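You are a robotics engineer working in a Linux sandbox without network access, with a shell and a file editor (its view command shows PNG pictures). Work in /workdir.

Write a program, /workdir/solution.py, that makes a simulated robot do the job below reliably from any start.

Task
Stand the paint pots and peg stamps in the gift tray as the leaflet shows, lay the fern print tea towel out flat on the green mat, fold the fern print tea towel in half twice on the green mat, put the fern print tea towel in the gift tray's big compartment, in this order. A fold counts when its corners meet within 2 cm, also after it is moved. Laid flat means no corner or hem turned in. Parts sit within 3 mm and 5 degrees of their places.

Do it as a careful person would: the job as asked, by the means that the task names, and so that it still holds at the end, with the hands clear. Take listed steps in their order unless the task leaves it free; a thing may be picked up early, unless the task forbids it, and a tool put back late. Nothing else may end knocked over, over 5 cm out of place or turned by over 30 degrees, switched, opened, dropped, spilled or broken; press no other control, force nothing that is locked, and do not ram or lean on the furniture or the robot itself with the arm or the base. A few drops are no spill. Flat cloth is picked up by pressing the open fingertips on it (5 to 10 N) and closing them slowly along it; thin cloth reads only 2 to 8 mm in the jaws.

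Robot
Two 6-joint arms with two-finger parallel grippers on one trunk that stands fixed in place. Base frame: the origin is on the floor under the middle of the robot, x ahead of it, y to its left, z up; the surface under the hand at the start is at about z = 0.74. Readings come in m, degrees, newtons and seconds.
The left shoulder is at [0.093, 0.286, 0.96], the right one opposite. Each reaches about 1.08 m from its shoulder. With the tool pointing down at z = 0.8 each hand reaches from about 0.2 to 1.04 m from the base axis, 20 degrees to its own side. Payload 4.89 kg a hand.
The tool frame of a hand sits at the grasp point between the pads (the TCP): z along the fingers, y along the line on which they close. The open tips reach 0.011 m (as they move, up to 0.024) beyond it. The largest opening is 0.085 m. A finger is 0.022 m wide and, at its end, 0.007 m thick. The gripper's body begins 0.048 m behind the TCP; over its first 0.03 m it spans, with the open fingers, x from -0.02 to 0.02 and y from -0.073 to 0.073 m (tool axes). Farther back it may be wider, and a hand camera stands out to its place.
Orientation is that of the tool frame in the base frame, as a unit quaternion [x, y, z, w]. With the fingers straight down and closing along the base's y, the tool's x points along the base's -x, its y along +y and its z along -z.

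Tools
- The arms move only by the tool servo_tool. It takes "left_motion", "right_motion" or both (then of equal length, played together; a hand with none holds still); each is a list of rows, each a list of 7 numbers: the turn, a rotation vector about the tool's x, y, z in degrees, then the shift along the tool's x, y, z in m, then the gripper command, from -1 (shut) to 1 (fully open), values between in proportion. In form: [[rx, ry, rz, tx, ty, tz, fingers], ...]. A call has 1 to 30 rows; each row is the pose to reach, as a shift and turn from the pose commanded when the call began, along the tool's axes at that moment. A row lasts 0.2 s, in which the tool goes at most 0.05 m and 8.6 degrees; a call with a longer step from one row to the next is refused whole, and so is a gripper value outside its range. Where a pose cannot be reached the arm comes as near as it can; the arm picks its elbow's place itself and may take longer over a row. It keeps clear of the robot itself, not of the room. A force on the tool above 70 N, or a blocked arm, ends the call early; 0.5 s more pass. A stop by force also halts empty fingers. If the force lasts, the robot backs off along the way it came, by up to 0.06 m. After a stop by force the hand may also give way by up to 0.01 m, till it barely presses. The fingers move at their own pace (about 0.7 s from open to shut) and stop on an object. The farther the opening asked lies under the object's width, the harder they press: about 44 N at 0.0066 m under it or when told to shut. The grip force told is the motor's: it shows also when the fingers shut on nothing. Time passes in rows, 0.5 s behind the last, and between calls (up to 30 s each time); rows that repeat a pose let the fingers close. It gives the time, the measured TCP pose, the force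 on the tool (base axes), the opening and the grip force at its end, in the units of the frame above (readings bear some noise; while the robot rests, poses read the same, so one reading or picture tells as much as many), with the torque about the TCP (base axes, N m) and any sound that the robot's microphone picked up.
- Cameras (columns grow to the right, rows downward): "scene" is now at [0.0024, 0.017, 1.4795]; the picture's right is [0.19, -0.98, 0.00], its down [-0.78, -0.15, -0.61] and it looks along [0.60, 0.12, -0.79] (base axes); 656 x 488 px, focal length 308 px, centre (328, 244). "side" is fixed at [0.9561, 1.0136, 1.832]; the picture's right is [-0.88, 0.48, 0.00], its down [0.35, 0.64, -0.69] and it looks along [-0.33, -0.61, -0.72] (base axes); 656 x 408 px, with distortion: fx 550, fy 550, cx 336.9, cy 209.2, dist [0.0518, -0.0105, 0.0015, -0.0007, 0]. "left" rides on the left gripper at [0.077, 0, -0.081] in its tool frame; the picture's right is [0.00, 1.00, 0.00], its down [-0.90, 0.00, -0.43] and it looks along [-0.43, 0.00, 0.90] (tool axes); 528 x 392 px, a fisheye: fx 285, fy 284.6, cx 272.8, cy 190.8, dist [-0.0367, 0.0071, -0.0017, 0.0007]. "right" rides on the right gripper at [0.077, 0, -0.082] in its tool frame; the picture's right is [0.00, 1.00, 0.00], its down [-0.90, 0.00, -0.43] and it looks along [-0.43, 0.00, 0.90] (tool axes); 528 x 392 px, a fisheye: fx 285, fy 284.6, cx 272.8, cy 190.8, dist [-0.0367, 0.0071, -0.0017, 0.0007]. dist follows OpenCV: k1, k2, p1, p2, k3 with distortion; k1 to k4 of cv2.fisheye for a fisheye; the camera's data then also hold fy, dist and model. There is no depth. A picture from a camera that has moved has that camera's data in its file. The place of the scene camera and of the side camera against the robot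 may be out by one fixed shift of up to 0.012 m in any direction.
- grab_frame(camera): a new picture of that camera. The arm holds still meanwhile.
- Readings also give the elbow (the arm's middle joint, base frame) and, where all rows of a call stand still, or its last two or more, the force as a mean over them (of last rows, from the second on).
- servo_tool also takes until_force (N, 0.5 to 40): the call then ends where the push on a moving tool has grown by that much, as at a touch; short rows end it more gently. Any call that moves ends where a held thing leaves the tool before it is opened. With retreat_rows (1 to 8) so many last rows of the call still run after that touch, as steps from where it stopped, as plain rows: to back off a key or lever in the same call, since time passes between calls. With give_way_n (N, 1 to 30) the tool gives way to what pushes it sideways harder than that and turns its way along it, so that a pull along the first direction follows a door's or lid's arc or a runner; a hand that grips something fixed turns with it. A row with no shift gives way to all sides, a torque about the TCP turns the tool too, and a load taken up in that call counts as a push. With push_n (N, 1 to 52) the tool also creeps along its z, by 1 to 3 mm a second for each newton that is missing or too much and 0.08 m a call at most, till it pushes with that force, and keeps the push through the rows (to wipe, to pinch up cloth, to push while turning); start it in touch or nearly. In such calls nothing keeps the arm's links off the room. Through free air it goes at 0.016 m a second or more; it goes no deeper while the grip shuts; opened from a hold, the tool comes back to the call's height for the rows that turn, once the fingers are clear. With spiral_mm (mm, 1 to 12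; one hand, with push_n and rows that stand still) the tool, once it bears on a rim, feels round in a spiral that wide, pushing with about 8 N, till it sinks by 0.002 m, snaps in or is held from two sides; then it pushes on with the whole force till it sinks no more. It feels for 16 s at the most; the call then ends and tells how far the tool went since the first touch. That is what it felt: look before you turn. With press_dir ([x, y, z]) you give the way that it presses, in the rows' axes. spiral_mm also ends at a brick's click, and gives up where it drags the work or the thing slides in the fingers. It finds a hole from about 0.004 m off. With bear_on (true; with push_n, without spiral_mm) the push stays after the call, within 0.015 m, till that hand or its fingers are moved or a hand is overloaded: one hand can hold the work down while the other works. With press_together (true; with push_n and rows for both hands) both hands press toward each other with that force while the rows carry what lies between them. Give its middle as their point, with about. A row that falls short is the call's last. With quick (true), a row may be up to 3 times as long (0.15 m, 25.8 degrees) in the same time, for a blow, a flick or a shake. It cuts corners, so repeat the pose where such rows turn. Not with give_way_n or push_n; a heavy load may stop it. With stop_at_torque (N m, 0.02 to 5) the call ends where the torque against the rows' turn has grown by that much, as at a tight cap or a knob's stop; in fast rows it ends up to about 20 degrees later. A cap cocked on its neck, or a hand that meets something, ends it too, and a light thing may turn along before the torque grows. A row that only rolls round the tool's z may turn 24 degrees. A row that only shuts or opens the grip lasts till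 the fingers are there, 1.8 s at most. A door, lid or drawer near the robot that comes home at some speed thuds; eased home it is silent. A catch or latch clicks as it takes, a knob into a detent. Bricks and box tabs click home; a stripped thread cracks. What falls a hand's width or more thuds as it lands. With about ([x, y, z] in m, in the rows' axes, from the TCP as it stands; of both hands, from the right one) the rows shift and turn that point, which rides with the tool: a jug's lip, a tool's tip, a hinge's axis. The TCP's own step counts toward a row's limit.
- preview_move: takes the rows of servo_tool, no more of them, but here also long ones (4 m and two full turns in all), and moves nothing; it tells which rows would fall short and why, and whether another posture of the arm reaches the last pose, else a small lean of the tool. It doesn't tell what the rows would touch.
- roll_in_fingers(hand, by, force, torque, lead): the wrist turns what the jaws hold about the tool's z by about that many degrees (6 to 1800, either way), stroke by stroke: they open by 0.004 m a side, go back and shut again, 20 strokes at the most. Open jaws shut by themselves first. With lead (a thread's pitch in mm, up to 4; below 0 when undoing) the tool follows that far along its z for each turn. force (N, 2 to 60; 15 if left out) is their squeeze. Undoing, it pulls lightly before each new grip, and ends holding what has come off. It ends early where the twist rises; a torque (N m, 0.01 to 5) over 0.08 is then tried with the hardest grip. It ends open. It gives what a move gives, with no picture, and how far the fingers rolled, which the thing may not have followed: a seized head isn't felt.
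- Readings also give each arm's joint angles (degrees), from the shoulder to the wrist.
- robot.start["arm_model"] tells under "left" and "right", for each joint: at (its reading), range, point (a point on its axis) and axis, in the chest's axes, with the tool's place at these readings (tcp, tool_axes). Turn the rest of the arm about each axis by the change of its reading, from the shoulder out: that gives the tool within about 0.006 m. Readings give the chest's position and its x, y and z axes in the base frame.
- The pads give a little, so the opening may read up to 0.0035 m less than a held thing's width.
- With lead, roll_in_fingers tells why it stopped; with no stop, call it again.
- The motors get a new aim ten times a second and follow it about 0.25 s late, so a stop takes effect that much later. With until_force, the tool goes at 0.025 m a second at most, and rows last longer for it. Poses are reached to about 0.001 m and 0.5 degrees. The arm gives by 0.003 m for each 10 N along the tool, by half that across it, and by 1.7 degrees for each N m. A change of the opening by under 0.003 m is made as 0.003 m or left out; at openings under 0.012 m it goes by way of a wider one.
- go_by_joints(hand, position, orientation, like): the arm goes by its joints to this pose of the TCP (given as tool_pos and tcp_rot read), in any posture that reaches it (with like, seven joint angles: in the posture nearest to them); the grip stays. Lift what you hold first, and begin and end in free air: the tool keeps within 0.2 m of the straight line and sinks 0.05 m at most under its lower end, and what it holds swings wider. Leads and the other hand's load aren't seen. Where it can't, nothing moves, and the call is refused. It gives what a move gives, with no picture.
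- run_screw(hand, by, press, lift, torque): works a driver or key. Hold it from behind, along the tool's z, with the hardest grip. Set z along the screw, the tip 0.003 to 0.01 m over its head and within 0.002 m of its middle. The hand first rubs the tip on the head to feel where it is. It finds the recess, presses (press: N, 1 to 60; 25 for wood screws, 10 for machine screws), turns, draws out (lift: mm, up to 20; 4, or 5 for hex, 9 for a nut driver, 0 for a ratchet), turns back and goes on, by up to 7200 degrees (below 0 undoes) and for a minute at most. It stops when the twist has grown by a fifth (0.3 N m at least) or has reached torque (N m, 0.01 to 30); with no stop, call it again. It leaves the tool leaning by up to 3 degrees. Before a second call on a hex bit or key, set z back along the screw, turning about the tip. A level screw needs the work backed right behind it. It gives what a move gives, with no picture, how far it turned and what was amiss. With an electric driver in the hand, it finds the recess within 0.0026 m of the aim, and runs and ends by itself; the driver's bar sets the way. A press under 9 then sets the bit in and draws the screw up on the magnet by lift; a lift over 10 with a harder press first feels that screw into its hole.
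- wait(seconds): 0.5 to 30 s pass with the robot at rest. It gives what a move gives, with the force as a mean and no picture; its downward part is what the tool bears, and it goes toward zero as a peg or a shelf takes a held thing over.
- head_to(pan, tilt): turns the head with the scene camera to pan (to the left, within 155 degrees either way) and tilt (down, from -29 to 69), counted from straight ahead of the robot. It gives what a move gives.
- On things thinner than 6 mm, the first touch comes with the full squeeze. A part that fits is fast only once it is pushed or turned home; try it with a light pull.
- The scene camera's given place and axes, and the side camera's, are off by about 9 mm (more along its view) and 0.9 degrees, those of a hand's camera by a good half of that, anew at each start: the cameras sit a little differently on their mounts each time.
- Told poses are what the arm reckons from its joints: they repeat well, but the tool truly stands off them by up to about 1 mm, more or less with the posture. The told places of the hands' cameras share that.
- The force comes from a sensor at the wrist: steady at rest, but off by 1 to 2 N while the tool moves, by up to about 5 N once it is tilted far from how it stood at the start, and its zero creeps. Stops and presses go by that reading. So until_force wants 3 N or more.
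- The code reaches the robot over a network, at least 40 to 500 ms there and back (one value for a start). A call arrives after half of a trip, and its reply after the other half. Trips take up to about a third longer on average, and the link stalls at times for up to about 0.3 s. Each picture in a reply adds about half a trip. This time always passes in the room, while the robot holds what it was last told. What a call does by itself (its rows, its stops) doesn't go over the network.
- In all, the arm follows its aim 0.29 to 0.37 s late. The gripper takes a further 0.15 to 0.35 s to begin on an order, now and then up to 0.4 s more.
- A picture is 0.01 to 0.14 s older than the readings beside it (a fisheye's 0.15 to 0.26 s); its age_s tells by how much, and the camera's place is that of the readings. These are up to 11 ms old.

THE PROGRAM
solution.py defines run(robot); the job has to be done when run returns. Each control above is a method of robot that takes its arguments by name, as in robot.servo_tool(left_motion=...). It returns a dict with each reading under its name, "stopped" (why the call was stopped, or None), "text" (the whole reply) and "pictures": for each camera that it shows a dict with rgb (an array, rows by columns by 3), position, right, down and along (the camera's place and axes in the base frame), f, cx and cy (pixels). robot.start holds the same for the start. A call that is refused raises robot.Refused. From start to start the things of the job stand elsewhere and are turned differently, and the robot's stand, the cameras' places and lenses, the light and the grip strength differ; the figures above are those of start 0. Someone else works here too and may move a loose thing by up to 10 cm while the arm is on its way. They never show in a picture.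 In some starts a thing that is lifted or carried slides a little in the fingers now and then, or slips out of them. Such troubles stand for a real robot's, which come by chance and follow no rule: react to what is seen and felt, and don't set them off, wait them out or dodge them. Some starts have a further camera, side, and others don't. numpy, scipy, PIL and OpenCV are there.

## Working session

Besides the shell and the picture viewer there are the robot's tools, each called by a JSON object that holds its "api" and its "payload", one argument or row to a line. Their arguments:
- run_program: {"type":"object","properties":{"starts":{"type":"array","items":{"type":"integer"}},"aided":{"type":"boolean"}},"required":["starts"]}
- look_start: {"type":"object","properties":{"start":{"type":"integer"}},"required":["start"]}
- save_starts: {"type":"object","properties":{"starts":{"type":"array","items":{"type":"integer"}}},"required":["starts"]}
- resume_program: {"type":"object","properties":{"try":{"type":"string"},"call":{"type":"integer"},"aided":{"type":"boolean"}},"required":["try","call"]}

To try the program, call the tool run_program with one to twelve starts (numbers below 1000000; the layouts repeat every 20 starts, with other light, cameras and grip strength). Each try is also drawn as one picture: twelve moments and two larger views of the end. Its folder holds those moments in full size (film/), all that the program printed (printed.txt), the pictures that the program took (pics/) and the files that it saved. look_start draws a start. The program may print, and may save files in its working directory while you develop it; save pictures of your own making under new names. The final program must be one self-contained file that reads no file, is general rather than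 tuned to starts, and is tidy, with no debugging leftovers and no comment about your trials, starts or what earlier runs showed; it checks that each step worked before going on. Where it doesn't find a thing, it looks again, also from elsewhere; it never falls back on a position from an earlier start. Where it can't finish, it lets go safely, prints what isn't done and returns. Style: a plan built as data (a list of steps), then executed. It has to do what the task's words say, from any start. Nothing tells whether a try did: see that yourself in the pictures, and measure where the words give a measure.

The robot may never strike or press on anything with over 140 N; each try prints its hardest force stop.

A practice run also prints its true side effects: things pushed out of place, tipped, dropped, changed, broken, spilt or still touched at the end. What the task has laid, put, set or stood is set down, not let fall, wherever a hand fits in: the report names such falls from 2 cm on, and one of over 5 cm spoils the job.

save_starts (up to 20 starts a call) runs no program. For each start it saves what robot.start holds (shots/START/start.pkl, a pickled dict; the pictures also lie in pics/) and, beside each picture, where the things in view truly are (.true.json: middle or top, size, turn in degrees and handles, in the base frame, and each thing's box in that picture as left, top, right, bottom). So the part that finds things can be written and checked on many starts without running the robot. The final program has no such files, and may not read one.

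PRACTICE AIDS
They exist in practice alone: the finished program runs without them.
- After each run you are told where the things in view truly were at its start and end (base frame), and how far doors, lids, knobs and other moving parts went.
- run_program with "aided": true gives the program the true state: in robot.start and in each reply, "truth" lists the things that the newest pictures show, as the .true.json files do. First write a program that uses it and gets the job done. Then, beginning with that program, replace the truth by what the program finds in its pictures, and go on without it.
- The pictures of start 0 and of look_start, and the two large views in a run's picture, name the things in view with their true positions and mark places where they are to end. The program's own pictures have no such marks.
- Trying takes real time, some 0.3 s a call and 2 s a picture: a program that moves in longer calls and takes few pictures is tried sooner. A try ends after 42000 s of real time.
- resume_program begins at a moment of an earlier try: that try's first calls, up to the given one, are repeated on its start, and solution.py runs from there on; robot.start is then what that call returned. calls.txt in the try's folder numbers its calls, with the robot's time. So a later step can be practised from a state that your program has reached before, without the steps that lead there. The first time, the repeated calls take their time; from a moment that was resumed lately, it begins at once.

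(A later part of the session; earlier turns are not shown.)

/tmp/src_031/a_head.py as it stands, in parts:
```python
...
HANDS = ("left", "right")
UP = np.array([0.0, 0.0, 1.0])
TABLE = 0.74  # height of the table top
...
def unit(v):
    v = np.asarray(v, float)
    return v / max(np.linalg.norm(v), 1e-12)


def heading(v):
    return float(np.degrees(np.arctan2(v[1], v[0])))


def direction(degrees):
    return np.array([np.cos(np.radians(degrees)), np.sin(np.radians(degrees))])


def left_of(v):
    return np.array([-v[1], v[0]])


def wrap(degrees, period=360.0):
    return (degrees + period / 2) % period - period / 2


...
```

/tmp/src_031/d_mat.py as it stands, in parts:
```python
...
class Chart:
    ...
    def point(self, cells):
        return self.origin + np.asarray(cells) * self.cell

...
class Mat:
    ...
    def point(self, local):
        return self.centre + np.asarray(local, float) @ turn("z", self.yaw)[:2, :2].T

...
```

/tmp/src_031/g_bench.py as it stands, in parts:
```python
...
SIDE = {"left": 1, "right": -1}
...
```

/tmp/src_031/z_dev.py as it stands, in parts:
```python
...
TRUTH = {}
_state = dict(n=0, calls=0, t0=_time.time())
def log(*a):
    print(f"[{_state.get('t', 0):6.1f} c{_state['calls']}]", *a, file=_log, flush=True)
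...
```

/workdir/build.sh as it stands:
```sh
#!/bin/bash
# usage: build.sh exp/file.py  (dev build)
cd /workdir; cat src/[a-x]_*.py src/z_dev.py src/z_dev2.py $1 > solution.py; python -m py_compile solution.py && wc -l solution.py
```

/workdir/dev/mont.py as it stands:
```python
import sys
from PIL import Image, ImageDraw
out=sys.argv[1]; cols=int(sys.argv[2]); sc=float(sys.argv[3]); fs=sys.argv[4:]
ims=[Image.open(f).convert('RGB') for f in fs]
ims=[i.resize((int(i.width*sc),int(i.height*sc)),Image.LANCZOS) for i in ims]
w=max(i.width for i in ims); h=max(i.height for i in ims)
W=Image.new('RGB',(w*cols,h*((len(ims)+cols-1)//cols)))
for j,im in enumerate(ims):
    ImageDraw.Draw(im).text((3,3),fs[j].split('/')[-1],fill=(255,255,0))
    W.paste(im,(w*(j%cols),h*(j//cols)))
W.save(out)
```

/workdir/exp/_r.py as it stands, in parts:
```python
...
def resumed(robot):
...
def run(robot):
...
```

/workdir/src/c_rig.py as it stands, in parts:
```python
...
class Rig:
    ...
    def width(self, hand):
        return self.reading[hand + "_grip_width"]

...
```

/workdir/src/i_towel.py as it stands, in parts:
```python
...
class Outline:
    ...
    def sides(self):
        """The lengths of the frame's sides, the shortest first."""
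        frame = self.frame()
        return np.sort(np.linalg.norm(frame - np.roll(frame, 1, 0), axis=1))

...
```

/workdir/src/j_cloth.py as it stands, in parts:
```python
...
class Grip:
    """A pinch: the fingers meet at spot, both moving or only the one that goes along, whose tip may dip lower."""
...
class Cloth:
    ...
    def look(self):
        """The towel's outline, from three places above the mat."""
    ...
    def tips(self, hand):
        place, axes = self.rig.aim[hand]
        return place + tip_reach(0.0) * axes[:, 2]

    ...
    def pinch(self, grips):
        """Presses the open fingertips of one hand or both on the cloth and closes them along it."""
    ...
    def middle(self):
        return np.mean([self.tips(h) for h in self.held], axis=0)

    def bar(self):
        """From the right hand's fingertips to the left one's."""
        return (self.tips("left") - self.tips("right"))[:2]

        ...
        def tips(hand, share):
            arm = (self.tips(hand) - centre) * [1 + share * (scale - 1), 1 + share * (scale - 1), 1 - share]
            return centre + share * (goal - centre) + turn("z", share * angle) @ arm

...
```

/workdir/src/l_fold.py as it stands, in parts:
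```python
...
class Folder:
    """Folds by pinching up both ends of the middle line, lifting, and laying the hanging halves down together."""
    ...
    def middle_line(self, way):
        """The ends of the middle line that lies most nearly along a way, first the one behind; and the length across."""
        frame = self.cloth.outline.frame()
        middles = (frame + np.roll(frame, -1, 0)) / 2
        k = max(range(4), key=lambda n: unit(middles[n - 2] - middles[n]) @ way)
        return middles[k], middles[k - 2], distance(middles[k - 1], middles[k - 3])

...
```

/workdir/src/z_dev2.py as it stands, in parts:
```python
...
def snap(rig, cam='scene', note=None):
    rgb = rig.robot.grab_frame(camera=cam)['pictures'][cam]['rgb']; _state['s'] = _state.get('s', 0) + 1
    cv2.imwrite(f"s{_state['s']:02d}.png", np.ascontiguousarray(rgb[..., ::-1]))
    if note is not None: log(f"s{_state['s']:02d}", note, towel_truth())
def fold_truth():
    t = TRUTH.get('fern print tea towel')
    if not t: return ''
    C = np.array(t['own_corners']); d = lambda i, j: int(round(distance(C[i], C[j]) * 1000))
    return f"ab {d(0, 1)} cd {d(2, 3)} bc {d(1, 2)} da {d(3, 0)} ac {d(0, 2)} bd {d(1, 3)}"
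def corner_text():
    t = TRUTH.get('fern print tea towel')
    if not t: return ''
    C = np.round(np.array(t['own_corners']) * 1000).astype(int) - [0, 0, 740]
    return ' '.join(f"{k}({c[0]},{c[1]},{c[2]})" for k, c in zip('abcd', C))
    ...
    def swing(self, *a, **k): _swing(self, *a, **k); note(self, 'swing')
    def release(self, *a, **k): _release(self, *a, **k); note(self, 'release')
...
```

```bash
cd /workdir; cat src/i_towel.py src/k_spread.py; cat exp/t5.py; cat dev/mkres.py
```

```text
# ---------------------------------------------------------------- seeing the towel

LONG, SHORT = 0.434, 0.295  # the towel's sides
PACE = 0.002  # spacing of an outline's points


def towel_mask(picture, chart, mat):
    """Where a picture shows the towel on a chart of the table top, and where it shows anything at all."""
    colour = chart.view(picture, smooth(picture, 0.6), TABLE)
    seen = chart.view(picture, picture.clear.astype(np.float32), TABLE) > 0.99
    red, green, blue = np.moveaxis(colour, -1, 0)
    on_mat = (np.abs(mat.local(chart.points)) < mat.half - 0.003).all(-1)
    bare = is_mat(colour) & (blue < 0.885 * green)
    level = np.median(green[bare & on_mat & seen]) if (bare & on_mat & seen).any() else 80.0
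    white = (green > 0.95 * level) & (red > 0.88 * green) & (red < 1.14 * green) & (blue > 0.82 * green) & (blue < 1.08 * green)
    teal = (red < 0.9 * green) & (blue > 0.885 * green) & (green > 0.8 * level)
    brown = (red > 1.1 * green) & (red < 1.8 * green) & (blue + 0.36 * red > 1.21 * green) & (blue < 0.9 * green) & (green > 0.6 * level)
    cloth = np.where(on_mat, ~bare & (colour.max(-1) > 0.4 * level), white | teal | brown) & seen
    labels, count = ndimage.label(opened(closed(opened(cloth, 1), 1), 2))
    pieces = 1 + np.flatnonzero(ndimage.sum(white & on_mat, labels, 1 + np.arange(count)) * chart.cell ** 2 > 0.001)
    return ndimage.binary_fill_holes(np.isin(labels, pieces)), seen


def resample(ring):
    """A closed line with its points evenly spaced."""
    ring = np.r_[ring, ring[:1]]
    steps = np.r_[0, np.cumsum(np.linalg.norm(np.diff(ring[:, :2], axis=0), axis=1))]
    marks = np.linspace(0, steps[-1], int(steps[-1] / PACE), endpoint=False)
    return np.stack([np.interp(marks, steps, column) for column in ring.T], -1)


def fit_line(points):
    """Middle, direction (from the first point to the last) and scatter of the line through points."""
    middle = points.mean(0)
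    way = np.linalg.svd(points - middle, full_matrices=False)[2][0]
    way = way * np.sign(way @ (points[-1] - points[0]) + 1e-12)
    return middle, way, float(np.std((points - middle) @ left_of(way)))


def crossing(line, other):
    """Where two lines, each given by a point and a direction, meet."""
    return line[0] + line[1] * ((other[0] - line[0]) @ left_of(other[1])) / (line[1] @ left_of(other[1]))


def signed_depth(mask):
    """How many cells each cell lies inside a mask's edge; below zero outside."""
    depth = ndimage.distance_transform_edt(mask) - ndimage.distance_transform_edt(~mask)
    return depth - 0.5 * np.sign(depth)


class Corner:
    """A bend of the outline: its tip, the ways along both edges, and how unlike a bare corner of the towel it is."""

    def __init__(self, outline, index):
        self.index = index
        arcs = [outline.arc(index + way * 4, index + way * 20) for way in (1, -1)]
        (first, ahead, scatter), (second, behind, other_scatter) = (fit_line(arc[:, :2]) for arc in arcs)
        self.edges = {1: ahead, -1: behind}
        self.angle = (heading(behind) - heading(ahead)) % 360
        self.inward = direction(heading(ahead) + self.angle / 2)
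        self.tip = outline.points[index]
        if 25 < self.angle < 155:
            self.tip = crossing((first, ahead), (second, behind))
        self.height = max(float(np.mean(arc[:, 2])) for arc in arcs)
        self.flaw = (abs(self.angle - 90) / 15 + max(self.height - 0.003, 0) / 0.008 + max(scatter, other_scatter) / 0.002
                     + max(distance(self.tip, outline.points[index]) - 0.004, 0) / 0.005)


class Outline:
    """The towel's outline from above, anticlockwise, with the height of the edge from its shift between views."""

    def __init__(self, pictures, mat):
        chart = self.chart = Chart(mat.centre, mat.half + [0.028, 0.07], 0.0012)
        masks, seen = (np.array(layers) for layers in zip(*(towel_mask(p, chart, mat) for p in pictures)))
        self.mask = ndimage.binary_fill_holes(largest(2 * masks.sum(0) >= np.maximum(seen.sum(0), 1)))
        if self.mask.sum() * chart.cell ** 2 < 0.004:
            raise Trouble("the towel isn't to be seen")
        ring = max(cv2.findContours(self.mask.astype(np.uint8), cv2.RETR_EXTERNAL, cv2.CHAIN_APPROX_NONE)[0], key=len)[::-1, 0]
        ring = resample(ndimage.gaussian_filter1d(chart.point(ring), 1.5, axis=0, mode="wrap"))
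        tangents = np.roll(ring, -2, 0) - np.roll(ring, 2, 0)
        normals = tangents[:, ::-1] * [1, -1] / np.maximum(np.linalg.norm(tangents, axis=1, keepdims=True), 1e-9)
        cells = chart.index(ring)[:, ::-1].T
        shifts, slopes, weights = [], [], []
        for picture, mask, clear in zip(pictures, masks, seen):
            shifts.append(ndimage.map_coordinates(signed_depth(mask), cells, order=1, mode="nearest") * chart.cell)
            slopes.append(((ring - picture.place[:2]) * normals).sum(1) / (picture.place[2] - TABLE))
            margin = chart.lookup(ndimage.distance_transform_edt(clear), ring) * chart.cell
            weights.append(margin > np.abs(shifts[-1]) + 0.004)
        shifts, slopes, weights = np.array(shifts), np.array(slopes), np.array(weights) + 1e-6
        shift, slope = (np.average(values, axis=0, weights=weights) for values in (shifts, slopes))
        moments = [ndimage.gaussian_filter1d((weights * (slopes - slope) * values).sum(0), 2, mode="wrap")
                   for values in (shifts - shift, slopes - slope)]
        heights = np.clip(moments[0] / (moments[1] + 0.003), 0, 0.06)
        ring = resample(np.c_[ring + normals * (shift - heights * slope)[:, None], heights])
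        self.points, self.heights = ring[:, :2], ring[:, 2]
        self.area = cv2.contourArea(self.points.astype(np.float32))
        self.centre = chart.points[self.mask].mean(0)
        self.corners = self.find_corners()

    def arc(self, first, last):
        """The points from one index to another, with their heights."""
        indices = np.arange(first, last, 1 if last > first else -1) % len(self.points)
        return np.c_[self.points[indices], self.heights[indices]]

    def find_corners(self):
        """The convex bends, the most corner-like first."""
        ahead, behind = (np.roll(self.points, way, 0) - self.points for way in (-8, 8))
        bend = ahead[:, 0] * behind[:, 1] - ahead[:, 1] * behind[:, 0]
        angles = np.degrees(np.arctan2(bend, (ahead * behind).sum(1))) % 360
        peaks = np.flatnonzero((angles == ndimage.minimum_filter1d(angles, 13, mode="wrap")) & (angles < 150))
        return sorted((Corner(self, index) for index in peaks), key=lambda corner: corner.flaw)

    def frame(self):
        """The four points, anticlockwise, where the lines along the sides of a roughly rectangular outline meet."""
        box = cv2.boxPoints(cv2.minAreaRect(self.points.astype(np.float32))).astype(float)
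        box = sorted(box, key=lambda point: heading(point - box.mean(0)))
        lines = []
        for first, last in zip(box, np.roll(box, -1, 0)):
            along, inward = ((self.points - first) @ way for way in (unit(last - first), left_of(unit(last - first))))
            side = self.points[(np.abs(along / distance(first, last) - 0.5) < 0.42) & (inward < 0.04)]
            lines.append(fit_line(side if len(side) > 10 else np.array([first, last])))
        return np.array([crossing(lines[k - 1], lines[k]) for k in range(4)])

    def sides(self):
        """The lengths of the frame's sides, the shortest first."""
        frame = self.frame()
        return np.sort(np.linalg.norm(frame - np.roll(frame, 1, 0), axis=1))

    def gaps(self):
        """How far the outline stays from each point of the frame."""
        return np.linalg.norm(self.points - self.frame()[:, None], axis=2).min(1)

    def edge_toward(self, corner, point):
        """The way round (1 or -1) by which a straight edge runs from a corner to a point, or 0."""
        count = int(0.65 * distance(corner.tip, point) / PACE)
        for way in (1, -1):
            _, along, scatter = fit_line(self.arc(corner.index + 4 * way, corner.index + count * way)[:, :2])
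            if scatter < 0.006 and along @ unit(point - corner.tip) > 0.9:
                return way
        return 0

    def corner_near(self, point):
        return min(self.corners, key=lambda corner: distance(corner.tip, point))

    def shift(self, picture, spot, mat):
        """How far the outline around a spot is off in a closer picture; None if it doesn't fit there."""
        chart = Chart(spot, 0.2, 0.001)
        mask, seen = towel_mask(picture, chart, mat)
        points = picture.on_plane(picture.project(at(self.points, TABLE + self.heights)), TABLE)
        margin = ndimage.distance_transform_edt(np.pad(seen, 1))[1:-1, 1:-1] * chart.cell
        points = points[chart.lookup(margin, points) > 0.012]
        if len(points) < 20 or not mask.any():
            return None
        weights = np.exp(-np.linalg.norm(points - spot, axis=1) / 0.06)
        depths = signed_depth(mask) * chart.cell

        def gaps(shift):
            return ndimage.map_coordinates(depths, chart.index(points + shift)[:, ::-1].T, order=1, mode="nearest")

        shift = least_squares(lambda s: np.r_[weights * gaps(s), 0.1 * s], np.zeros(2), x_scale=0.01, loss="soft_l1", f_scale=0.001).x
        return shift if np.average(np.abs(gaps(shift)), weights=weights) < 0.008 and np.linalg.norm(shift) < 0.015 else None


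# ---------------------------------------------------------------- spreading the towel

SPREAD_STEPS = 30


class Spreader:
    """Goes hand over hand from corner to corner: lays the towel by a diagonal, by a short hem, and at last by a long hem."""

    def __init__(self, cloth):
        self.cloth, self.mat = cloth, cloth.bench.mat
        self.chance = np.random.default_rng(0)
        self.shunned = []
        self.hems_laid = []

    def is_flat(self, outline):
        """Whether the towel lies on the mat at its full size, with no hem or corner turned in."""
        slack = 0.0015 * np.clip(len(self.hems_laid) - 2, 0, 5)
        return (outline.area > (0.975 - slack) * LONG * SHORT and outline.gaps().max() < 0.016 + slack
                and (outline.sides() > np.array([SHORT, SHORT, LONG, LONG]) - 0.008 - slack).all()
                and (np.abs(self.mat.local(outline.frame())) < self.mat.half).all())

    def grip_at(self, outline, corner, toward):
        """A pinch at a corner, if it can be along the edge that runs most nearly toward a point."""
        way = max((1, -1), key=lambda w: corner.edges[w] @ (toward - corner.tip))
        for grip in (Grip.at_corner(corner, way), Grip.at_corner(corner, -way)):
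            finger = grip.spot + np.array([[0.0, -0.004], [0.012, -0.002], [0.012, 0.01]]) @ [grip.along, grip.inward]
            if corner.flaw < 4 and outline.chart.lookup(outline.mask, finger).all():
                return grip
        return Grip(corner.tip + 0.034 * corner.inward, left_of(corner.inward), corner.inward, centred=True)

    def doubt(self, corner):
        """The cost of relying on a corner; chance keeps a choice that leads nowhere from being made again and again."""
        shunned = sum(distance(corner.tip, spot) < 0.06 for spot in self.shunned)
        return min(corner.flaw, 4) + 3 * shunned + self.chance.uniform(0, 0.4)

    def hems(self, outline):
        """Yields (cost, pinches by hand, True) for the long hems of a towel that is nearly open."""
        frame = outline.frame()
        for first, last in zip(frame, np.roll(frame, -1, 0)):
            along, ends = unit(last - first), [outline.corner_near(first), outline.corner_near(last)]
            if distance(first, last) > LONG - 0.08 and all(distance(c.tip, end) < 0.04 for c, end in zip(ends, (first, last))):
                grips = [Grip(end + way * (SPAN + BRINK) * along + INSET * left_of(along), way * along, left_of(along))
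                         for way, end in ((1, first), (-1, last))]
                grips = [grip if corner.flaw > 1.5 else self.grip_at(outline, corner, grip.spot) for grip, corner in zip(grips, ends)]
                again = [np.sign(along[1])] == self.hems_laid[-1:]
                yield sum(map(self.doubt, ends)) - 12 + 4 * again, dict(zip(HANDS, grips[::1 if along[1] < 0 else -1])), True

    def openings(self, outline):
        """Yields (cost, pinches by hand, whether they are a hem's ends) with both hands free."""
        if outline.area > 0.78 * LONG * SHORT:
            yield from self.hems(outline)
        for corner in outline.corners:
            grip = self.grip_at(outline, corner, outline.centre)
            for hand in HANDS:
                across = SIDE[hand] * self.mat.local(grip.spot)[1] < 0
                yield 4 + self.doubt(corner) - 8 * distance(corner.tip, outline.centre) + across, {hand: grip}, False

    def sequels(self, outline, holder):
        """Yields the like for the free hand, while the other one holds on."""
        anchor = self.cloth.tips(holder)
        for corner in outline.corners:
            grip, length = self.grip_at(outline, corner, anchor[:2]), distance(at(corner.tip, TABLE), anchor)
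            if distance(grip.spot, anchor[:2]) > 0.17 and SIDE[holder] * (anchor[1] - grip.spot[1]) > 0.05:
                by_hem = length < LONG - 0.01 and corner.flaw < 3.5 and outline.edge_toward(corner, anchor[:2]) != 0
                merit = 10 - 4 * length if by_hem else 14 * min(length, LONG + 0.03)
                yield self.doubt(corner) - merit, {OTHER[holder]: grip}, by_hem

    def advance(self):
        """Looks, and takes the next step; tells whether the towel lies flat."""
        cloth = self.cloth
        holder, outline = next(iter(cloth.held), None), cloth.look()
        if holder is None and self.is_flat(outline):
            return True
        options = sorted(self.sequels(outline, holder) if holder else self.openings(outline), key=lambda option: option[0])
        for _, grips, by_hem in options:
            spots = {h: grips[h].spot if h in grips else cloth.tips(h)[:2] for h in HANDS}
            for grip in grips.values():
                grip.yaw = wrap(heading(spots["left"] - spots["right"]) - 90) if holder or by_hem else 0.0
            if all(cloth.stance(hand, grip) is not None for hand, grip in grips.items()):
                self.shunned += [grip.start for grip in grips.values()]
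                self.take(grips, by_hem, spots["left"] - spots["right"])
                return False
        cloth.put_down()
        raise Trouble("no corner of the towel is within reach")

    def take(self, grips, by_hem, bar):
        """Makes the pinches, and lays the towel as suits them; the new grip is kept, unless the towel should be flat."""
        cloth, (keeper, grip) = self.cloth, list(grips.items())[-1]
        if len(grips) + len(cloth.held) == 1:
            cloth.bench.park(OTHER[keeper])
        cloth.pinch(grips)
        self.shunned = []
        if len(cloth.held) == 1:
            return cloth.trail(keeper, grip.inward + grip.along * (not grip.centred))
        cloth.hoist()
        away, spread = 1 if left_of(bar) @ grip.inward > 0 else -1, cloth.spread()
        if by_hem and SHORT + 0.01 < spread < LONG - 0.015:
            cloth.lay_out(away, SHORT - 2 * INSET, [away * (SHORT / 2 - INSET) - 0.012, 0.0])
            self.hems_laid.append(away)
            return cloth.smooth_out(SPAN)
        if by_hem and spread < SHORT + 0.01:
            ahead = 0.13 if away > 0 else -0.22
            cloth.lay_out(away, 0.28, [ahead, -0.08 * SIDE[keeper]], floor=0.12)
            self.hand_over(keeper)
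            return cloth.swing(self.mat.point([0.9 * ahead, 0.2 * SIDE[keeper]]), 0.1)
        if spread < 0.28:
            cloth.release(OTHER[keeper])
            return cloth.trail(keeper, [0, -SIDE[keeper]])
        cloth.lay_out(1, *((0.25, [0.08, 0.0]) if spread > LONG else (0.28, [0.12, 0.0])))
        return self.hand_over(keeper)

    def hand_over(self, keeper):
        self.shunned = [self.cloth.tips(OTHER[keeper])[:2]]
        self.cloth.release(OTHER[keeper])

    def spread(self):
        """Lays the towel out flat on the mat."""
        cloth = self.cloth
        self.shunned, self.hems_laid = [], []
        for _ in range(SPREAD_STEPS):
            try:
                if self.advance():
                    return
            except Trouble as trouble:
                print(f"{trouble}; looking again")
                cloth.free_empty_hands()
                if len(cloth.held) != 1 or cloth.middle()[2] > TABLE + 0.15 or not 0 < len(self.shunned) < 4:
                    cloth.put_down()
        raise Trouble("the towel doesn't lie flat")


SPREAD_STEPS = 10
_flat = Spreader.is_flat
def _spy_flat(self, o):
    r = _flat(self, o)
    if o.area > 0.85 * LONG * SHORT: log('   flat?', r, o.sides() * 1000, o.gaps() * 1000)
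    return r
Spreader.is_flat = _spy_flat
_take = Spreader.take
def _spy_take(self, grips, by_hem, bar):
    log('   take', list(grips), 'hem' if by_hem else ''); return _take(self, grips, by_hem, bar)
Spreader.take = _spy_take
@guarded
def run(robot):
    bench = Bench(Spy(robot)); cloth = Cloth(bench); rig = bench.rig
    bench.get_bearings(); log('mat', bench.mat.centre * 1000, bench.mat.yaw, bench.mat.half * 1000)
    robot.head_to(pan=15, tilt=42); _state['calls'] += 1
    try:
        Spreader(cloth).spread(); print('flat', _state['t'])
        f = Folder(cloth)
        for step in (f.first, f.second):
            try: step()
            except Trouble as e: print(e); cloth.put_down()
            log('FOLD', fold_truth(), cloth.outline.sides() * 1000, cloth.outline.gaps() * 1000, f.to_curl, f.to_crease); print(fold_truth())
        if bench.tray is None: Packer(bench).find_tray()
        for _ in range(2): bench.tray = fit_tray(bench.tray, bench.look('left', bench.tray.point([0, 0.09]), 0.2), list(HOLES))[0]
        log('tray', bench.tray.centre * 1000, bench.tray.yaw)
        f.stow(); snap(rig, 'left', 'released')
        bench.look('left', bench.tray.point(COMPARTMENT)); snap(rig, 'left', 'end ' + fold_truth()); print(fold_truth())
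    except Trouble as e: print(e)
# mkres.py run:call ... -> exp/res.py (what a resumed program needs)
import sys, json, pickle, glob, re, os
R={}
old='/workdir/exp/res.json'
if os.path.exists(old): R=json.load(open(old))
for a in sys.argv[1:]:
    run,call=a.split(':'); d='/workdir/runs/'+run
    t=[l.split()[1] for l in open(d+'/calls.txt') if l.split()[0]==call][0]
    s=int(re.search(r'start(\d+)',run).group(1))
    st=pickle.load(open(f'/workdir/shots/{s%20}/start.pkl','rb'))
    o=json.load(open(sorted(glob.glob(d+'/o*.json'))[0]))
    m={h:json.load(open(sorted(glob.glob(d+f'/p*_{h}.json'))[-1])) for h in ('left','right')}
    R[t]=dict(name=a,mat=o['mat'],mount={h:m[h]['mount'] for h in m},balance={h:m[h]['balance'] for h in m},arm_model=st['arm_model'])
json.dump(R,open(old,'w'))
open('/workdir/exp/res.py','w').write('RES = '+repr(R)+'''
def resumed(robot):
    t = robot.start['t']; key = min(RES, key=lambda k: abs(float(k) - t)); R = RES[key]
    spy = Spy(robot); start = dict(robot.start)
    if 'left_tool_pos' not in start: start = dict(robot.wait(seconds=0.5))
    start['arm_model'] = R['arm_model']; spy.start = start
    bench = Bench(spy); rig = bench.rig; bench.mat = Mat(*R['mat'], TABLE); cloth = Cloth(bench)
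    for h in HANDS:
        rig.mount[h] = np.array(R['mount'][h]); rig.balance[h] = np.array(R['balance'][h])
        if rig.width(h) < 0.02: cloth.held.add(h); rig.opening[h] = 0.0
        else: rig.opening[h] = rig.width(h)
    log('resumed', R['name'], t, cloth.held)
    return R['name'], bench, rig, cloth
''')
print({k:v['name'] for k,v in R.items()})
```

```bash
cd /workdir; ls runs | tail -14 | tr '\n' ' '; echo; cat exp/r10.py; grep -v "pic p" runs/034_start0/log.txt | cut -c1-220; grep -v "pic p" runs/033_start0/log.txt | cut -c1-220
```

```text
030_start7 031_start7 032_start0 032_start1 032_start10 032_start13 032_start16 032_start18 032_start4 032_start6 032_start7 032_start8 033_start0 034_start0 
def watch(rig, what):
    snap(rig, 'left'); log(f"s{_state['s']:02d}", what, round(rig.width('right') * 1000, 1), 'z %.1f' % ((rig.pose('right')[0][2] - tip_reach(rig.width('right')) - TABLE) * 1000), corner_text())
@guarded
def run(robot):
    name, bench, rig, cloth = resumed(robot); mat = bench.mat
    span, inset, force = 0.07, 0.022, 9
    hem = np.array([0.557, 0.112]); spot = hem - [0, inset]
    axes = tool(90)
    rig.move(left=(at(hem + [0, 0.12], TABLE + 0.15), tool(-90, 48), WIDE))
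    rig.move(left=(at(hem + [0, 0.075], TABLE + 0.045),), right=(cloth.touching(spot, axes, span) + 0.1 * UP, axes, span), rest=1)
    place = cloth.touching(spot, axes, span)
    rig.go('right', (place + 0.02 * UP,)); rig.go('right', (place + 0.003 * UP,), step=0.005, until_force=5)
    rig.go('right', (None,), rest=1, push_n=force); watch(rig, 'pressed')
    for w in (0.062, 0.054, 0.045, 0.036, 0.027, 0.018, 0.009, 0.0):
        rig.go('right', (None, None, w), push_n=force); watch(rig, 'closing')
    for h in (0.01, 0.015, 0.025):
        rig.go('right', (rig.aim['right'][0] + h * UP,), rest=1); watch(rig, 'lift')
[ 348.4 c0] resumed 032_start0:169 348.4 set()
[ 360.1 c6] s01 pressed 70.5 z 3.8 a(408,106,1) b(414,111,1) c(701,115,5) d(704,112,1)
[ 362.0 c8] s02 closing 61.2 z 3.3 a(413,109,1) b(420,115,1) c(698,117,5) d(700,115,1)
[ 364.4 c10] s03 closing 52.1 z 3.7 a(418,112,1) b(425,117,1) c(692,120,5) d(695,117,1)
[ 366.9 c12] s04 closing 42.4 z 3.2 a(423,114,1) b(430,119,1) c(686,122,5) d(689,120,1)
[ 369.3 c14] s05 closing 34.8 z 2.9 a(430,117,1) b(437,122,1) c(681,125,5) d(684,122,1)
[ 371.2 c16] s06 closing 23.6 z 2.9 a(432,118,1) b(440,123,1) c(678,126,5) d(681,124,1)
[ 373.0 c18] s07 closing 16.0 z 3.1 a(436,121,1) b(444,125,1) c(674,128,5) d(677,126,1)
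[ 374.9 c20] s08 closing 7.2 z 3.1 a(439,124,1) b(450,127,1) c(668,131,5) d(671,129,1)
[ 377.1 c22] s09 closing 3.6 z 3.1 a(439,124,1) b(450,128,1) c(665,132,5) d(668,129,1)
[ 378.7 c24] s10 lift 3.6 z 9.1 a(435,123,1) b(446,126,1) c(663,132,5) d(666,130,1)
[ 380.3 c26] s11 lift 3.6 z 23.8 a(434,122,3) b(449,127,1) c(658,134,5) d(661,132,1)
[ 382.0 c28] s12 lift 3.6 z 49.0 a(433,124,3) b(462,132,1) c(639,141,5) d(641,139,1)
[ 348.4 c0] resumed 032_start0:169 348.4 set()
[ 355.7 c6] o01 area 0.51 [1.0, 1.1, 1.2, 1.3] [301. 222.] T [[408, 106, 741], [414, 111, 741], [701, 115, 745], [704, 112, 741]] open 0.51 top 0.753 sides [8, 287, 6, 296]
[ 359.9 c8]    shift [ 0.3 -0.7]
[ 363.9 c10]    shift [0.3 2.3]
[ 376.4 c15] pinch left [555.7  90.9] yaw -89 tilt 0 w 0.004 took 21 b [21, -110, 0]
[ 376.4 c15] pinch right [559.8 -79.9] yaw 91 tilt 0 w 0.0032 took 21 b [-191, 110, 0]
[ 378.6 c18] s02 swing tip [555.6  90.7 139.3] [4.0, 3.2] a(521,87,1) b(543,106,22) c(565,110,24) d(560,104,18)
[ 380.3 c21] s04 swing tip [557.4  90.8 143.9] [4.0, 3.2] a(527,90,2) b(546,107,27) c(566,111,28) d(561,105,22)
[ 382.5 c22]    stop: stopped in row 3 (left hand): touch  ([0.5576, 0.0928, 0.9072], [-0.5, -2.3, 0.0], 0.004) ([0.5576, -0.0823, 0.9075], [0.4, 2.5, -0.8], 0.0032)
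[ 383.5 c24] stretch 0.171 -> 0.171 of 0.185 [0.004, 0.0032] ['b [15, -6, 117]', 'b [-186, 5, 117]']
[ 383.5 c24] lay_out (-1, 0.1139, (-0.1, 0.06))
[ 386.8 c27] s07 swing tip [704.  216.2 139.1] [4.0, 3.2] a(671,214,1) b(696,232,23) c(712,238,24) d(706,232,18)
[ 389.3 c30] s09 swing tip [628.9 216.2  99. ] [4.0, 3.2] a(653,208,1) b(647,235,4) c(690,235,3) d(689,230,1)
[ 391.8 c33] s11 swing tip [543.9 216.1  54. ] [4.0, 3.2] a(639,213,1) b(621,235,4) c(638,236,15) d(639,232,8)
[ 394.4 c36] s13 swing tip [475.1 216.1  22. ] [4.0, 3.2] a(608,213,1) b(571,234,3) c(587,236,7) d(588,232,1)
[ 396.3 c39] s15 swing tip [471.1 216.1   8.2] [4.0, 3.2] a(604,213,1) b(566,234,2) c(585,236,6) d(586,232,1)
[ 401.2 c43] s17 release tip [471.1 216.3  78.1] [26.0, 26.4] a(605,213,1) b(566,234,3) c(587,235,6) d(587,232,1)
[ 415.2 c51] o02 area 0.26 [1.8, 2.0, 5.2, 7.4] [223. 168.] T [[605, 213, 741], [566, 234, 743], [587, 235, 746], [587, 232, 741]] open 0.26 top 0.777 sides [44, 21, 6, 26]
[ 415.2 c51] Traceback (most recent call last):
  File "solution.py", line 1932, in run
    try: f(robot)
         ~^^^^^^^
  File "solution.py", line 1976, in run
    f.second()
    ~~~~~~~~^^
  File "solution.py", line 1783, in second
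    self.settle(away * direction(mat.yaw), (SHORT / 2, LONG / 2))
    ~~~~~~~~~~~^^^^^^^^^^^^^^^^^^^^^^^^^^^^^^^^^^^^^^^^^^^^^^^^^^
  File "solution.py", line 1754, in settle
    raise Trouble("the corners of the fold don't meet")
<run_path>.Trouble: the corners of the fold don't meet
```

```bash
cd /workdir; cat dev/crop.py; python dev/crop.py 3 110 60 430 260 1.6 runs/034_start0/s0{2,4,6,8,9}.png runs/034_start0/s1{0,1,2}.png
```

```text
# crop.py cols l t r b scale files...
import sys
from PIL import Image, ImageDraw
cols,l,t,r,b=map(int,sys.argv[1:6]); sc=float(sys.argv[6]); fs=sys.argv[7:]; w,h=int((r-l)*sc),int((b-t)*sc)
W=Image.new('RGB',(cols*w,h*((len(fs)+cols-1)//cols)))
for k,f in enumerate(fs):
    im=Image.open(f).convert('RGB').crop((l,t,r,b)).resize((w,h),Image.LANCZOS); ImageDraw.Draw(im).text((3,3),f.split('/')[-1],fill=(255,0,0)); W.paste(im,(w*(k%cols),h*(k//cols)))
W.save('/workdir/dev/m.png')
```

View /workdir/dev/m.png

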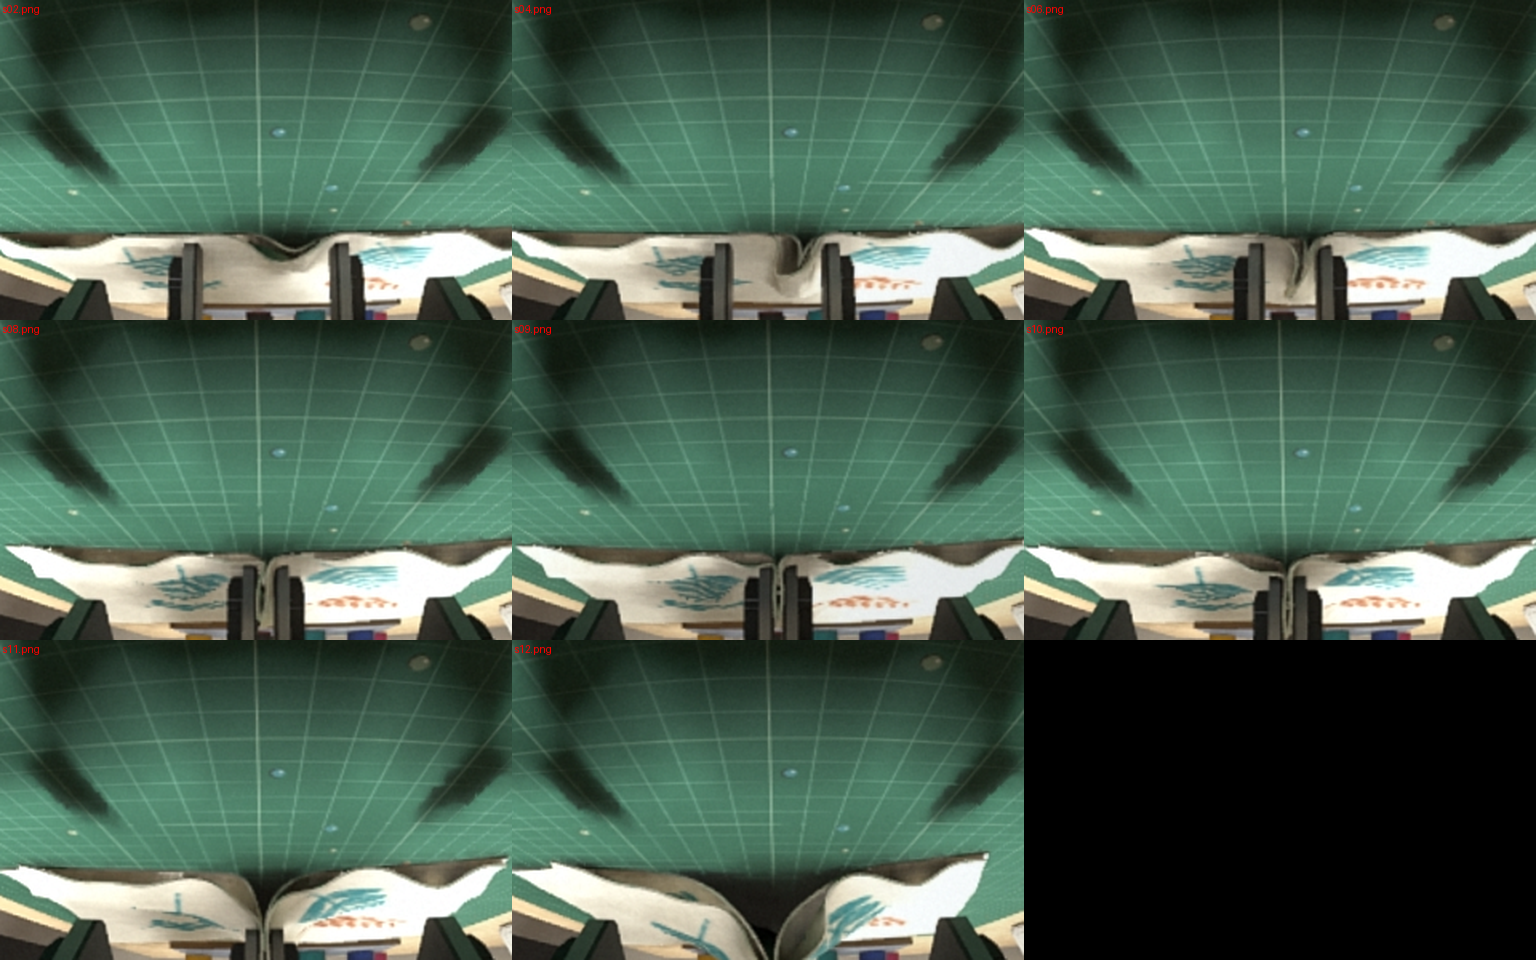

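```bash
cd /workdir; grep -h "pinch" runs/032_start{0,7,10,13}/log.txt | awk '{for(i=1;i<=NF;i++) if($i=="w") printf "%s ", $(i+1)*1000}'; echo
cat > exp/r11.py <<'EOF'
def fold2(robot, span=0.085, inset=0.022, inset_crease=0.022, away=-1, tail=((-0.04, 0.016), (0.0, 0.008)), offset=0.0, force=9.0):
    global PRESS
    PRESS = force
    name, bench, rig, cloth = resumed(robot); mat = bench.mat
    def note(what):
        snap(rig, 'left'); log(f"s{_state['s']:02d}", what, 'tip', (cloth.tips('left') - TABLE * UP) * 1000, [round(rig.width(h) * 1000, 1) for h in HANDS], corner_text())
    cloth.look(); f = Folder(cloth); note('start')
    right, left, across = f.middle_line(direction(mat.yaw + 90))
    along = unit(left - right); way = away * direction(mat.yaw)
    C = np.array(TRUTH['fern print tea towel']['own_corners']); hem_hand = 'left' if C[:, 1].mean() > (left + right)[1] / 2 else 'right'
    grips = {hand: Grip(end - SIDE[hand] * (inset if hand == hem_hand else inset_crease) * along - offset * way, left_of(along), -SIDE[hand] * along, True, -90.0 * SIDE[hand], span)
             for hand, end in (("left", left), ("right", right))}
    cloth.pinch(grips); note('pinched')
    depth, spread = (across - span) / 2, cloth.spread()
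    cloth.swing(cloth.middle(), depth + 0.04, rest=2); note('hung')
    cloth.swing(cloth.middle(), depth + 0.04, wrap(mat.yaw - heading(cloth.bar()), 90))
    end = mat.point([0.055 * away - 0.045, 0.03])
    for k, (drag, laid) in enumerate(((0.11, -0.03), (0.075, 0.015), (0.05, 0.06))):
        cloth.swing(end - (depth - laid + drag) * way, depth - laid, step=0.02 if k else 0.03, rest=0 if k else 3)
    note('laying')
    for back, height in tail:
        cloth.swing(end + back * way, height, step=0.015); note('tail')
    cloth.release(*HANDS, opening=0.026); note('released')
    o = cloth.look(); log(fold_truth(), o.sides() * 1000); print(fold_truth())
EOF
cat > dev/x.sh <<'EOF'
#!/bin/bash
# x.sh file 'call text' : build a resume experiment
cd /workdir; (cat exp/res.py exp/$1.py; printf '@guarded\ndef run(robot):\n    %s\n' "$2") > exp/_r.py; ./build.sh exp/_r.py
EOF
cat > dev/l.sh <<'EOF'
#!/bin/bash
# l.sh [n] : logs of the last n runs
cd /workdir; for d in $(ls -d runs/* | tail -${1:-1}); do echo "== $d"; grep -v -e "pic p" -e "shift" -e resumed $d/log.txt | cut -c1-${2:-170} | sed 's/^\[ *[0-9.]* /[/'; done
EOF
chmod +x dev/x.sh dev/l.sh; dev/x.sh r11 'fold2(robot)'
```

```text
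2.5 2.5 2.5 2.9 2.5 2.5 2.5 2.5 4.7 5.1 4.4 8.4 2.8 2.8 2.8 2.8 2.8 2.8 4.3 3.7 6.8 3.6 2.9 2.9 2.9 2.9 2.3 2.3 2.1 2.3 2.3 2.3 2.9 6 3.6 3.9 2.7 2.7 2.4 2.7 2.7 2.1 2.7 2.7 3.3 2.4 3.6 4.5 12.3 
1997 solution.py
```

{"api": "resume_program", "payload": {
  "try": "032_start0",
  "call": 169,
  "aided": true
}}

```text
start 0: the program ran to its end; ended at 410 s after 39 calls; force stops 0; side effects: none; picture: runs/035_start0/film.png
truly, at the start (base frame, m): gift tray middle [0.612, 0.49, 0.754], turned -98.0 degrees; teal fabric paint pot middle [0.612, -0.24, 0.771], turned -87.0 degrees; yellow fabric paint pot middle [0.47, -0.307, 0.771], turned 51.0 degrees; pink fabric paint pot middle [0.711, -0.329, 0.771], turned -5.0 degrees; blue fabric paint pot middle [0.679, -0.273, 0.771], turned -115.0 degrees; green peg stamp middle [0.555, -0.323, 0.771], turned 93.0 degrees; red peg stamp middle [0.611, -0.309, 0.771], turned 152.0 degrees; black peg stamp middle [0.55, -0.244, 0.771], turned 173.0 degrees; fern print tea towel middle [0.574, -0.001, 0.761], its own corners [[0.685, 0.059, 0.75], [0.612, -0.033, 0.741], [0.479, -0.048, 0.741], [0.48, 0.116, 0.744]], 24% lying open; green mat top [0.575, 0.07, 0.74], turned -90.0 degrees; gift tray's big compartment top [0.552, 0.498, 0.745], turned -98.0 degrees; small parts board middle [0.584, -0.282, 0.744], turned -87.0 degrees; gift set leaflet middle [0.902, 0.068, 0.873], turned -89.0 degrees
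truly, at the end (base frame, m): gift tray middle [0.612, 0.49, 0.754], turned -98.0 degrees; teal fabric paint pot middle [0.612, -0.24, 0.771], turned -87.0 degrees; yellow fabric paint pot middle [0.47, -0.307, 0.771], turned 51.0 degrees; pink fabric paint pot middle [0.711, -0.329, 0.771], turned -5.0 degrees; blue fabric paint pot middle [0.679, -0.273, 0.771], turned -115.0 degrees; green peg stamp middle [0.555, -0.323, 0.771], turned 93.0 degrees; red peg stamp middle [0.611, -0.309, 0.771], turned 152.0 degrees; black peg stamp middle [0.55, -0.244, 0.771], turned 173.0 degrees; fern print tea towel middle [0.513, 0.096, 0.745], its own corners [[0.594, 0.19, 0.741], [0.558, 0.21, 0.747], [0.596, 0.194, 0.747], [0.598, 0.189, 0.742]], 26% lying open; green mat top [0.575, 0.07, 0.74], turned -90.0 degrees; gift tray's big compartment top [0.552, 0.498, 0.745], turned -98.0 degrees; small parts board middle [0.584, -0.282, 0.744], turned -87.0 degrees; gift set leaflet middle [0.902, 0.068, 0.873], turned -89.0 degrees
ab 42 cd 7 bc 41 da 4 ac 7 bd 45
t 409.7 real 225
```

```bash
cd /workdir; dev/l.sh
```

```text
== runs/035_start0
[c6] o01 area 0.51 [0.8, 1.1, 1.4, 1.4] [302. 222.] T [[408, 106, 741], [414, 111, 741], [701, 115, 745], [704, 112, 741]] open 0.51 top 0.753 sides [8, 287, 6, 29
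[c7] s01 start tip [628.6  10.4 281.7] [85.1, 26.4] a(408,106,1) b(414,111,1) c(701,115,5) d(704,112,1)
[c16] pinch left [556.   90.9] yaw -89 tilt 0 w 0.0091 took 22 b [21, -104, 2]
[c16] pinch right [559.5 -79.7] yaw 91 tilt 0 w 0.0044 took 22 d [-181, -116, 3]
[c17] s02 pinched tip [556.7  90.2   2.7] [9.1, 4.4] a(444,104,1) b(452,109,1) c(671,107,4) d(673,105,1)
[c19] s03 hung tip [556.1  90.9 143.7] [8.7, 4.4] a(547,98,23) b(532,105,47) c(572,102,25) d(567,94,20)
[c24] s04 laying tip [571.6 185.5  46.9] [8.7, 4.4] a(670,191,1) b(623,211,7) c(678,195,6) d(679,188,1)
[c26] s05 tail tip [514.8 185.5  16. ] [8.7, 4.4] a(629,191,1) b(590,211,6) c(634,194,6) d(636,188,1)
[c28] s06 tail tip [474.7 185.5   8.3] [8.7, 4.4] a(593,190,1) b(558,210,6) c(596,194,6) d(598,188,2)
[c31] s07 released tip [474.7 185.4  78.1] [26.0, 26.4] a(594,190,1) b(558,210,7) c(596,194,7) d(598,189,2)
[c39] o02 area 0.26 [1.3, 1.5, 3.5, 3.7] [232. 164.] T [[594, 190, 741], [558, 210, 747], [596, 194, 747], [598, 189, 742]] open 0.26 top 0.77 sides [42, 41, 7, 4]
[c39] ab 42 cd 7 bc 41 da 4 ac 7 bd 45 [141.6 169.6 211.8 223.1]
```

```bash
cd /workdir; d=runs/035_start0; python dev/mont.py dev/m.png 3 1.0 $d/s02.png $d/s03.png $d/s04.png $d/s06.png $(ls $d/p*_left.png | tail -3 | head -2)
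```

```text
(no output)
```

View /workdir/dev/m.png

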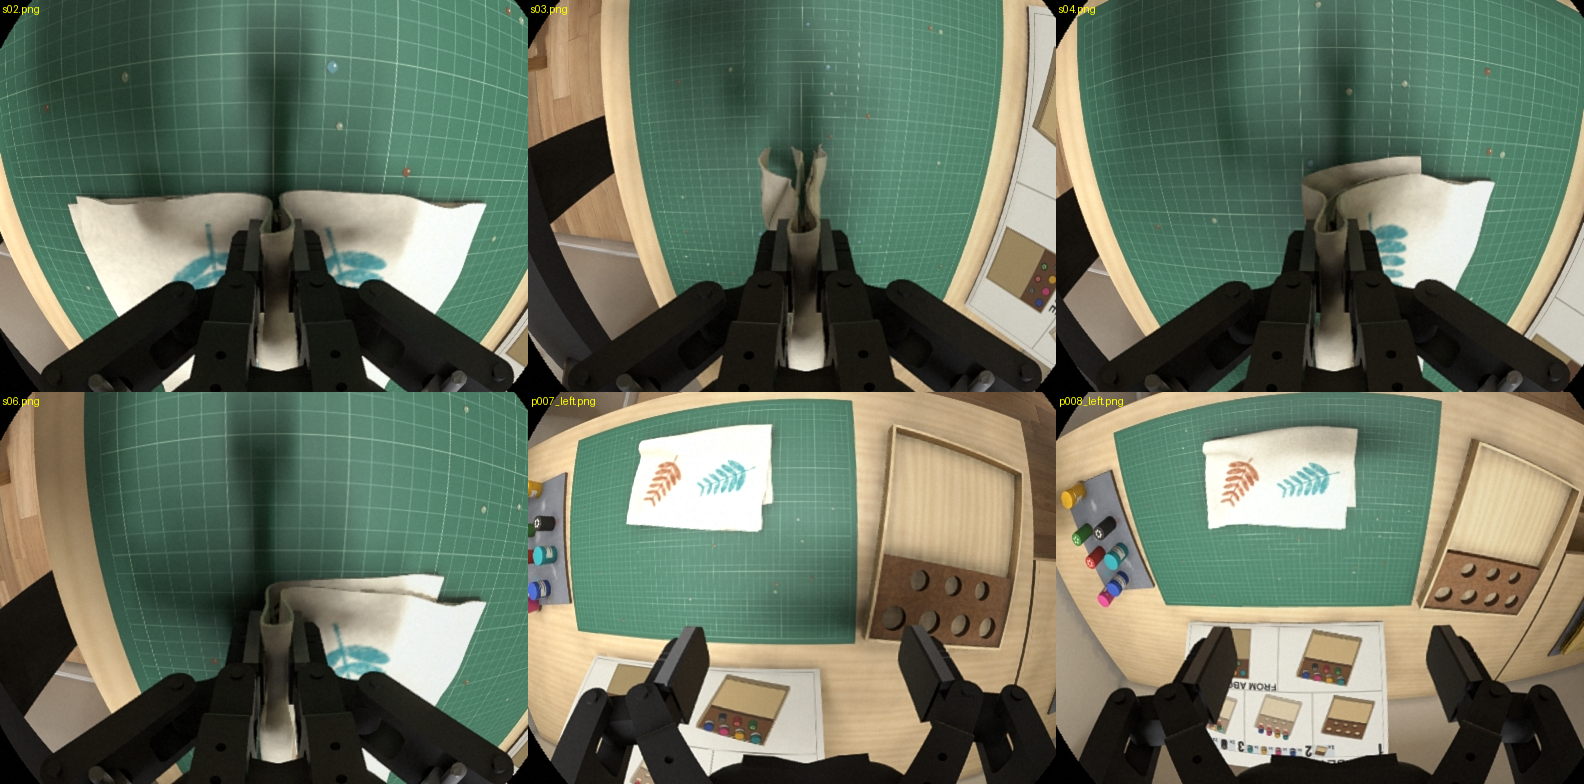

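```bash
cd /workdir; cat > exp/r11.py <<'EOF'
def fold2(robot, span=0.085, inset=0.022, inset_crease=0.022, low=0.025, offset=0.0, force=9.0, stop=-0.0):
    global PRESS
    PRESS = force
    name, bench, rig, cloth = resumed(robot); mat = bench.mat
    def note(what, cams=('left',)):
        for cam in cams: snap(rig, cam)
        log(f"s{_state['s']:02d}", what, 'tip', (cloth.tips('left') - TABLE * UP) * 1000, [round(rig.width(h) * 1000, 1) for h in HANDS], corner_text())
    cloth.look(); f = Folder(cloth); note('start')
    right, left, across = f.middle_line(direction(mat.yaw + 90))
    along = unit(left - right); way = direction(mat.yaw)
    C = np.array(TRUTH['fern print tea towel']['own_corners']); hem_hand = 'left' if C[:, 1].mean() > (left + right)[1] / 2 else 'right'
    grips = {hand: Grip(end - SIDE[hand] * (inset if hand == hem_hand else inset_crease) * along + offset * way, left_of(along), -SIDE[hand] * along, True, -90.0 * SIDE[hand], span)
             for hand, end in (("left", left), ("right", right))}
    cloth.pinch(grips); note('pinched')
    depth, spread = (across - span) / 2, cloth.spread()
    cloth.swing(cloth.middle(), depth + 0.04, rest=2); note('hung', (hem_hand,))
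    edge = -mat.half[0] - 0.03
    cloth.swing(mat.point([edge - 0.06, 0.0]), depth + 0.04, wrap(mat.yaw - heading(cloth.bar()), 90))
    cloth.swing(mat.point([edge - 0.06, 0.0]), low, rest=2); note('beyond', (hem_hand,))
    cloth.swing(mat.point([edge + 0.05, 0.0]), low, step=0.015); note('edge', (hem_hand,))
    cloth.swing(mat.point([edge + 0.16, 0.0]), 0.015, step=0.02); note('on', (hem_hand,))
    cloth.swing(mat.point([stop, 0.0]), 0.008, step=0.02); note('tail', (hem_hand,))
    cloth.release(*HANDS, opening=0.026); note('released')
    o = cloth.look(); log(fold_truth(), o.sides() * 1000); print(fold_truth())
EOF
dev/x.sh r11 'fold2(robot)'
```

```text
1997 solution.py
```

{"api": "resume_program", "payload": {
  "try": "032_start0",
  "call": 169,
  "aided": true
}}

```text
start 0: the program ran to its end; ended at 411 s after 39 calls; force stops 0; side effects: none; picture: runs/036_start0/film.png
truly, at the start (base frame, m): gift tray middle [0.612, 0.49, 0.754], turned -98.0 degrees; teal fabric paint pot middle [0.612, -0.24, 0.771], turned -87.0 degrees; yellow fabric paint pot middle [0.47, -0.307, 0.771], turned 51.0 degrees; pink fabric paint pot middle [0.711, -0.329, 0.771], turned -5.0 degrees; blue fabric paint pot middle [0.679, -0.273, 0.771], turned -115.0 degrees; green peg stamp middle [0.555, -0.323, 0.771], turned 93.0 degrees; red peg stamp middle [0.611, -0.309, 0.771], turned 152.0 degrees; black peg stamp middle [0.55, -0.244, 0.771], turned 173.0 degrees; fern print tea towel middle [0.574, -0.001, 0.761], its own corners [[0.685, 0.059, 0.75], [0.612, -0.033, 0.741], [0.479, -0.048, 0.741], [0.48, 0.116, 0.744]], 24% lying open; green mat top [0.575, 0.07, 0.74], turned -90.0 degrees; gift tray's big compartment top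 [0.552, 0.498, 0.745], turned -98.0 degrees; small parts board middle [0.584, -0.282, 0.744], turned -87.0 degrees; gift set leaflet middle [0.902, 0.068, 0.873], turned -89.0 degrees
truly, at the end (base frame, m): gift tray middle [0.612, 0.49, 0.754], turned -98.0 degrees; teal fabric paint pot middle [0.612, -0.24, 0.771], turned -87.0 degrees; yellow fabric paint pot middle [0.47, -0.307, 0.771], turned 51.0 degrees; pink fabric paint pot middle [0.711, -0.329, 0.771], turned -5.0 degrees; blue fabric paint pot middle [0.679, -0.273, 0.771], turned -115.0 degrees; green peg stamp middle [0.555, -0.323, 0.771], turned 93.0 degrees; red peg stamp middle [0.611, -0.309, 0.771], turned 152.0 degrees; black peg stamp middle [0.55, -0.244, 0.771], turned 173.0 degrees; fern print tea towel middle [0.535, 0.067, 0.744], its own corners [[0.455, 0.164, 0.747], [0.471, 0.173, 0.744], [0.459, 0.167, 0.741], [0.458, 0.161, 0.744]], 26% lying open; green mat top [0.575, 0.07, 0.74], turned -90.0 degrees; gift tray's big compartment top [0.552, 0.498, 0.745], turned -98.0 degrees; small parts board middle [0.584, -0.282, 0.744], turned -87.0 degrees; gift set leaflet middle [0.902, 0.068, 0.873], turned -89.0 degrees
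ab 19 cd 7 bc 14 da 5 ac 8 bd 18
t 410.5 real 236
```

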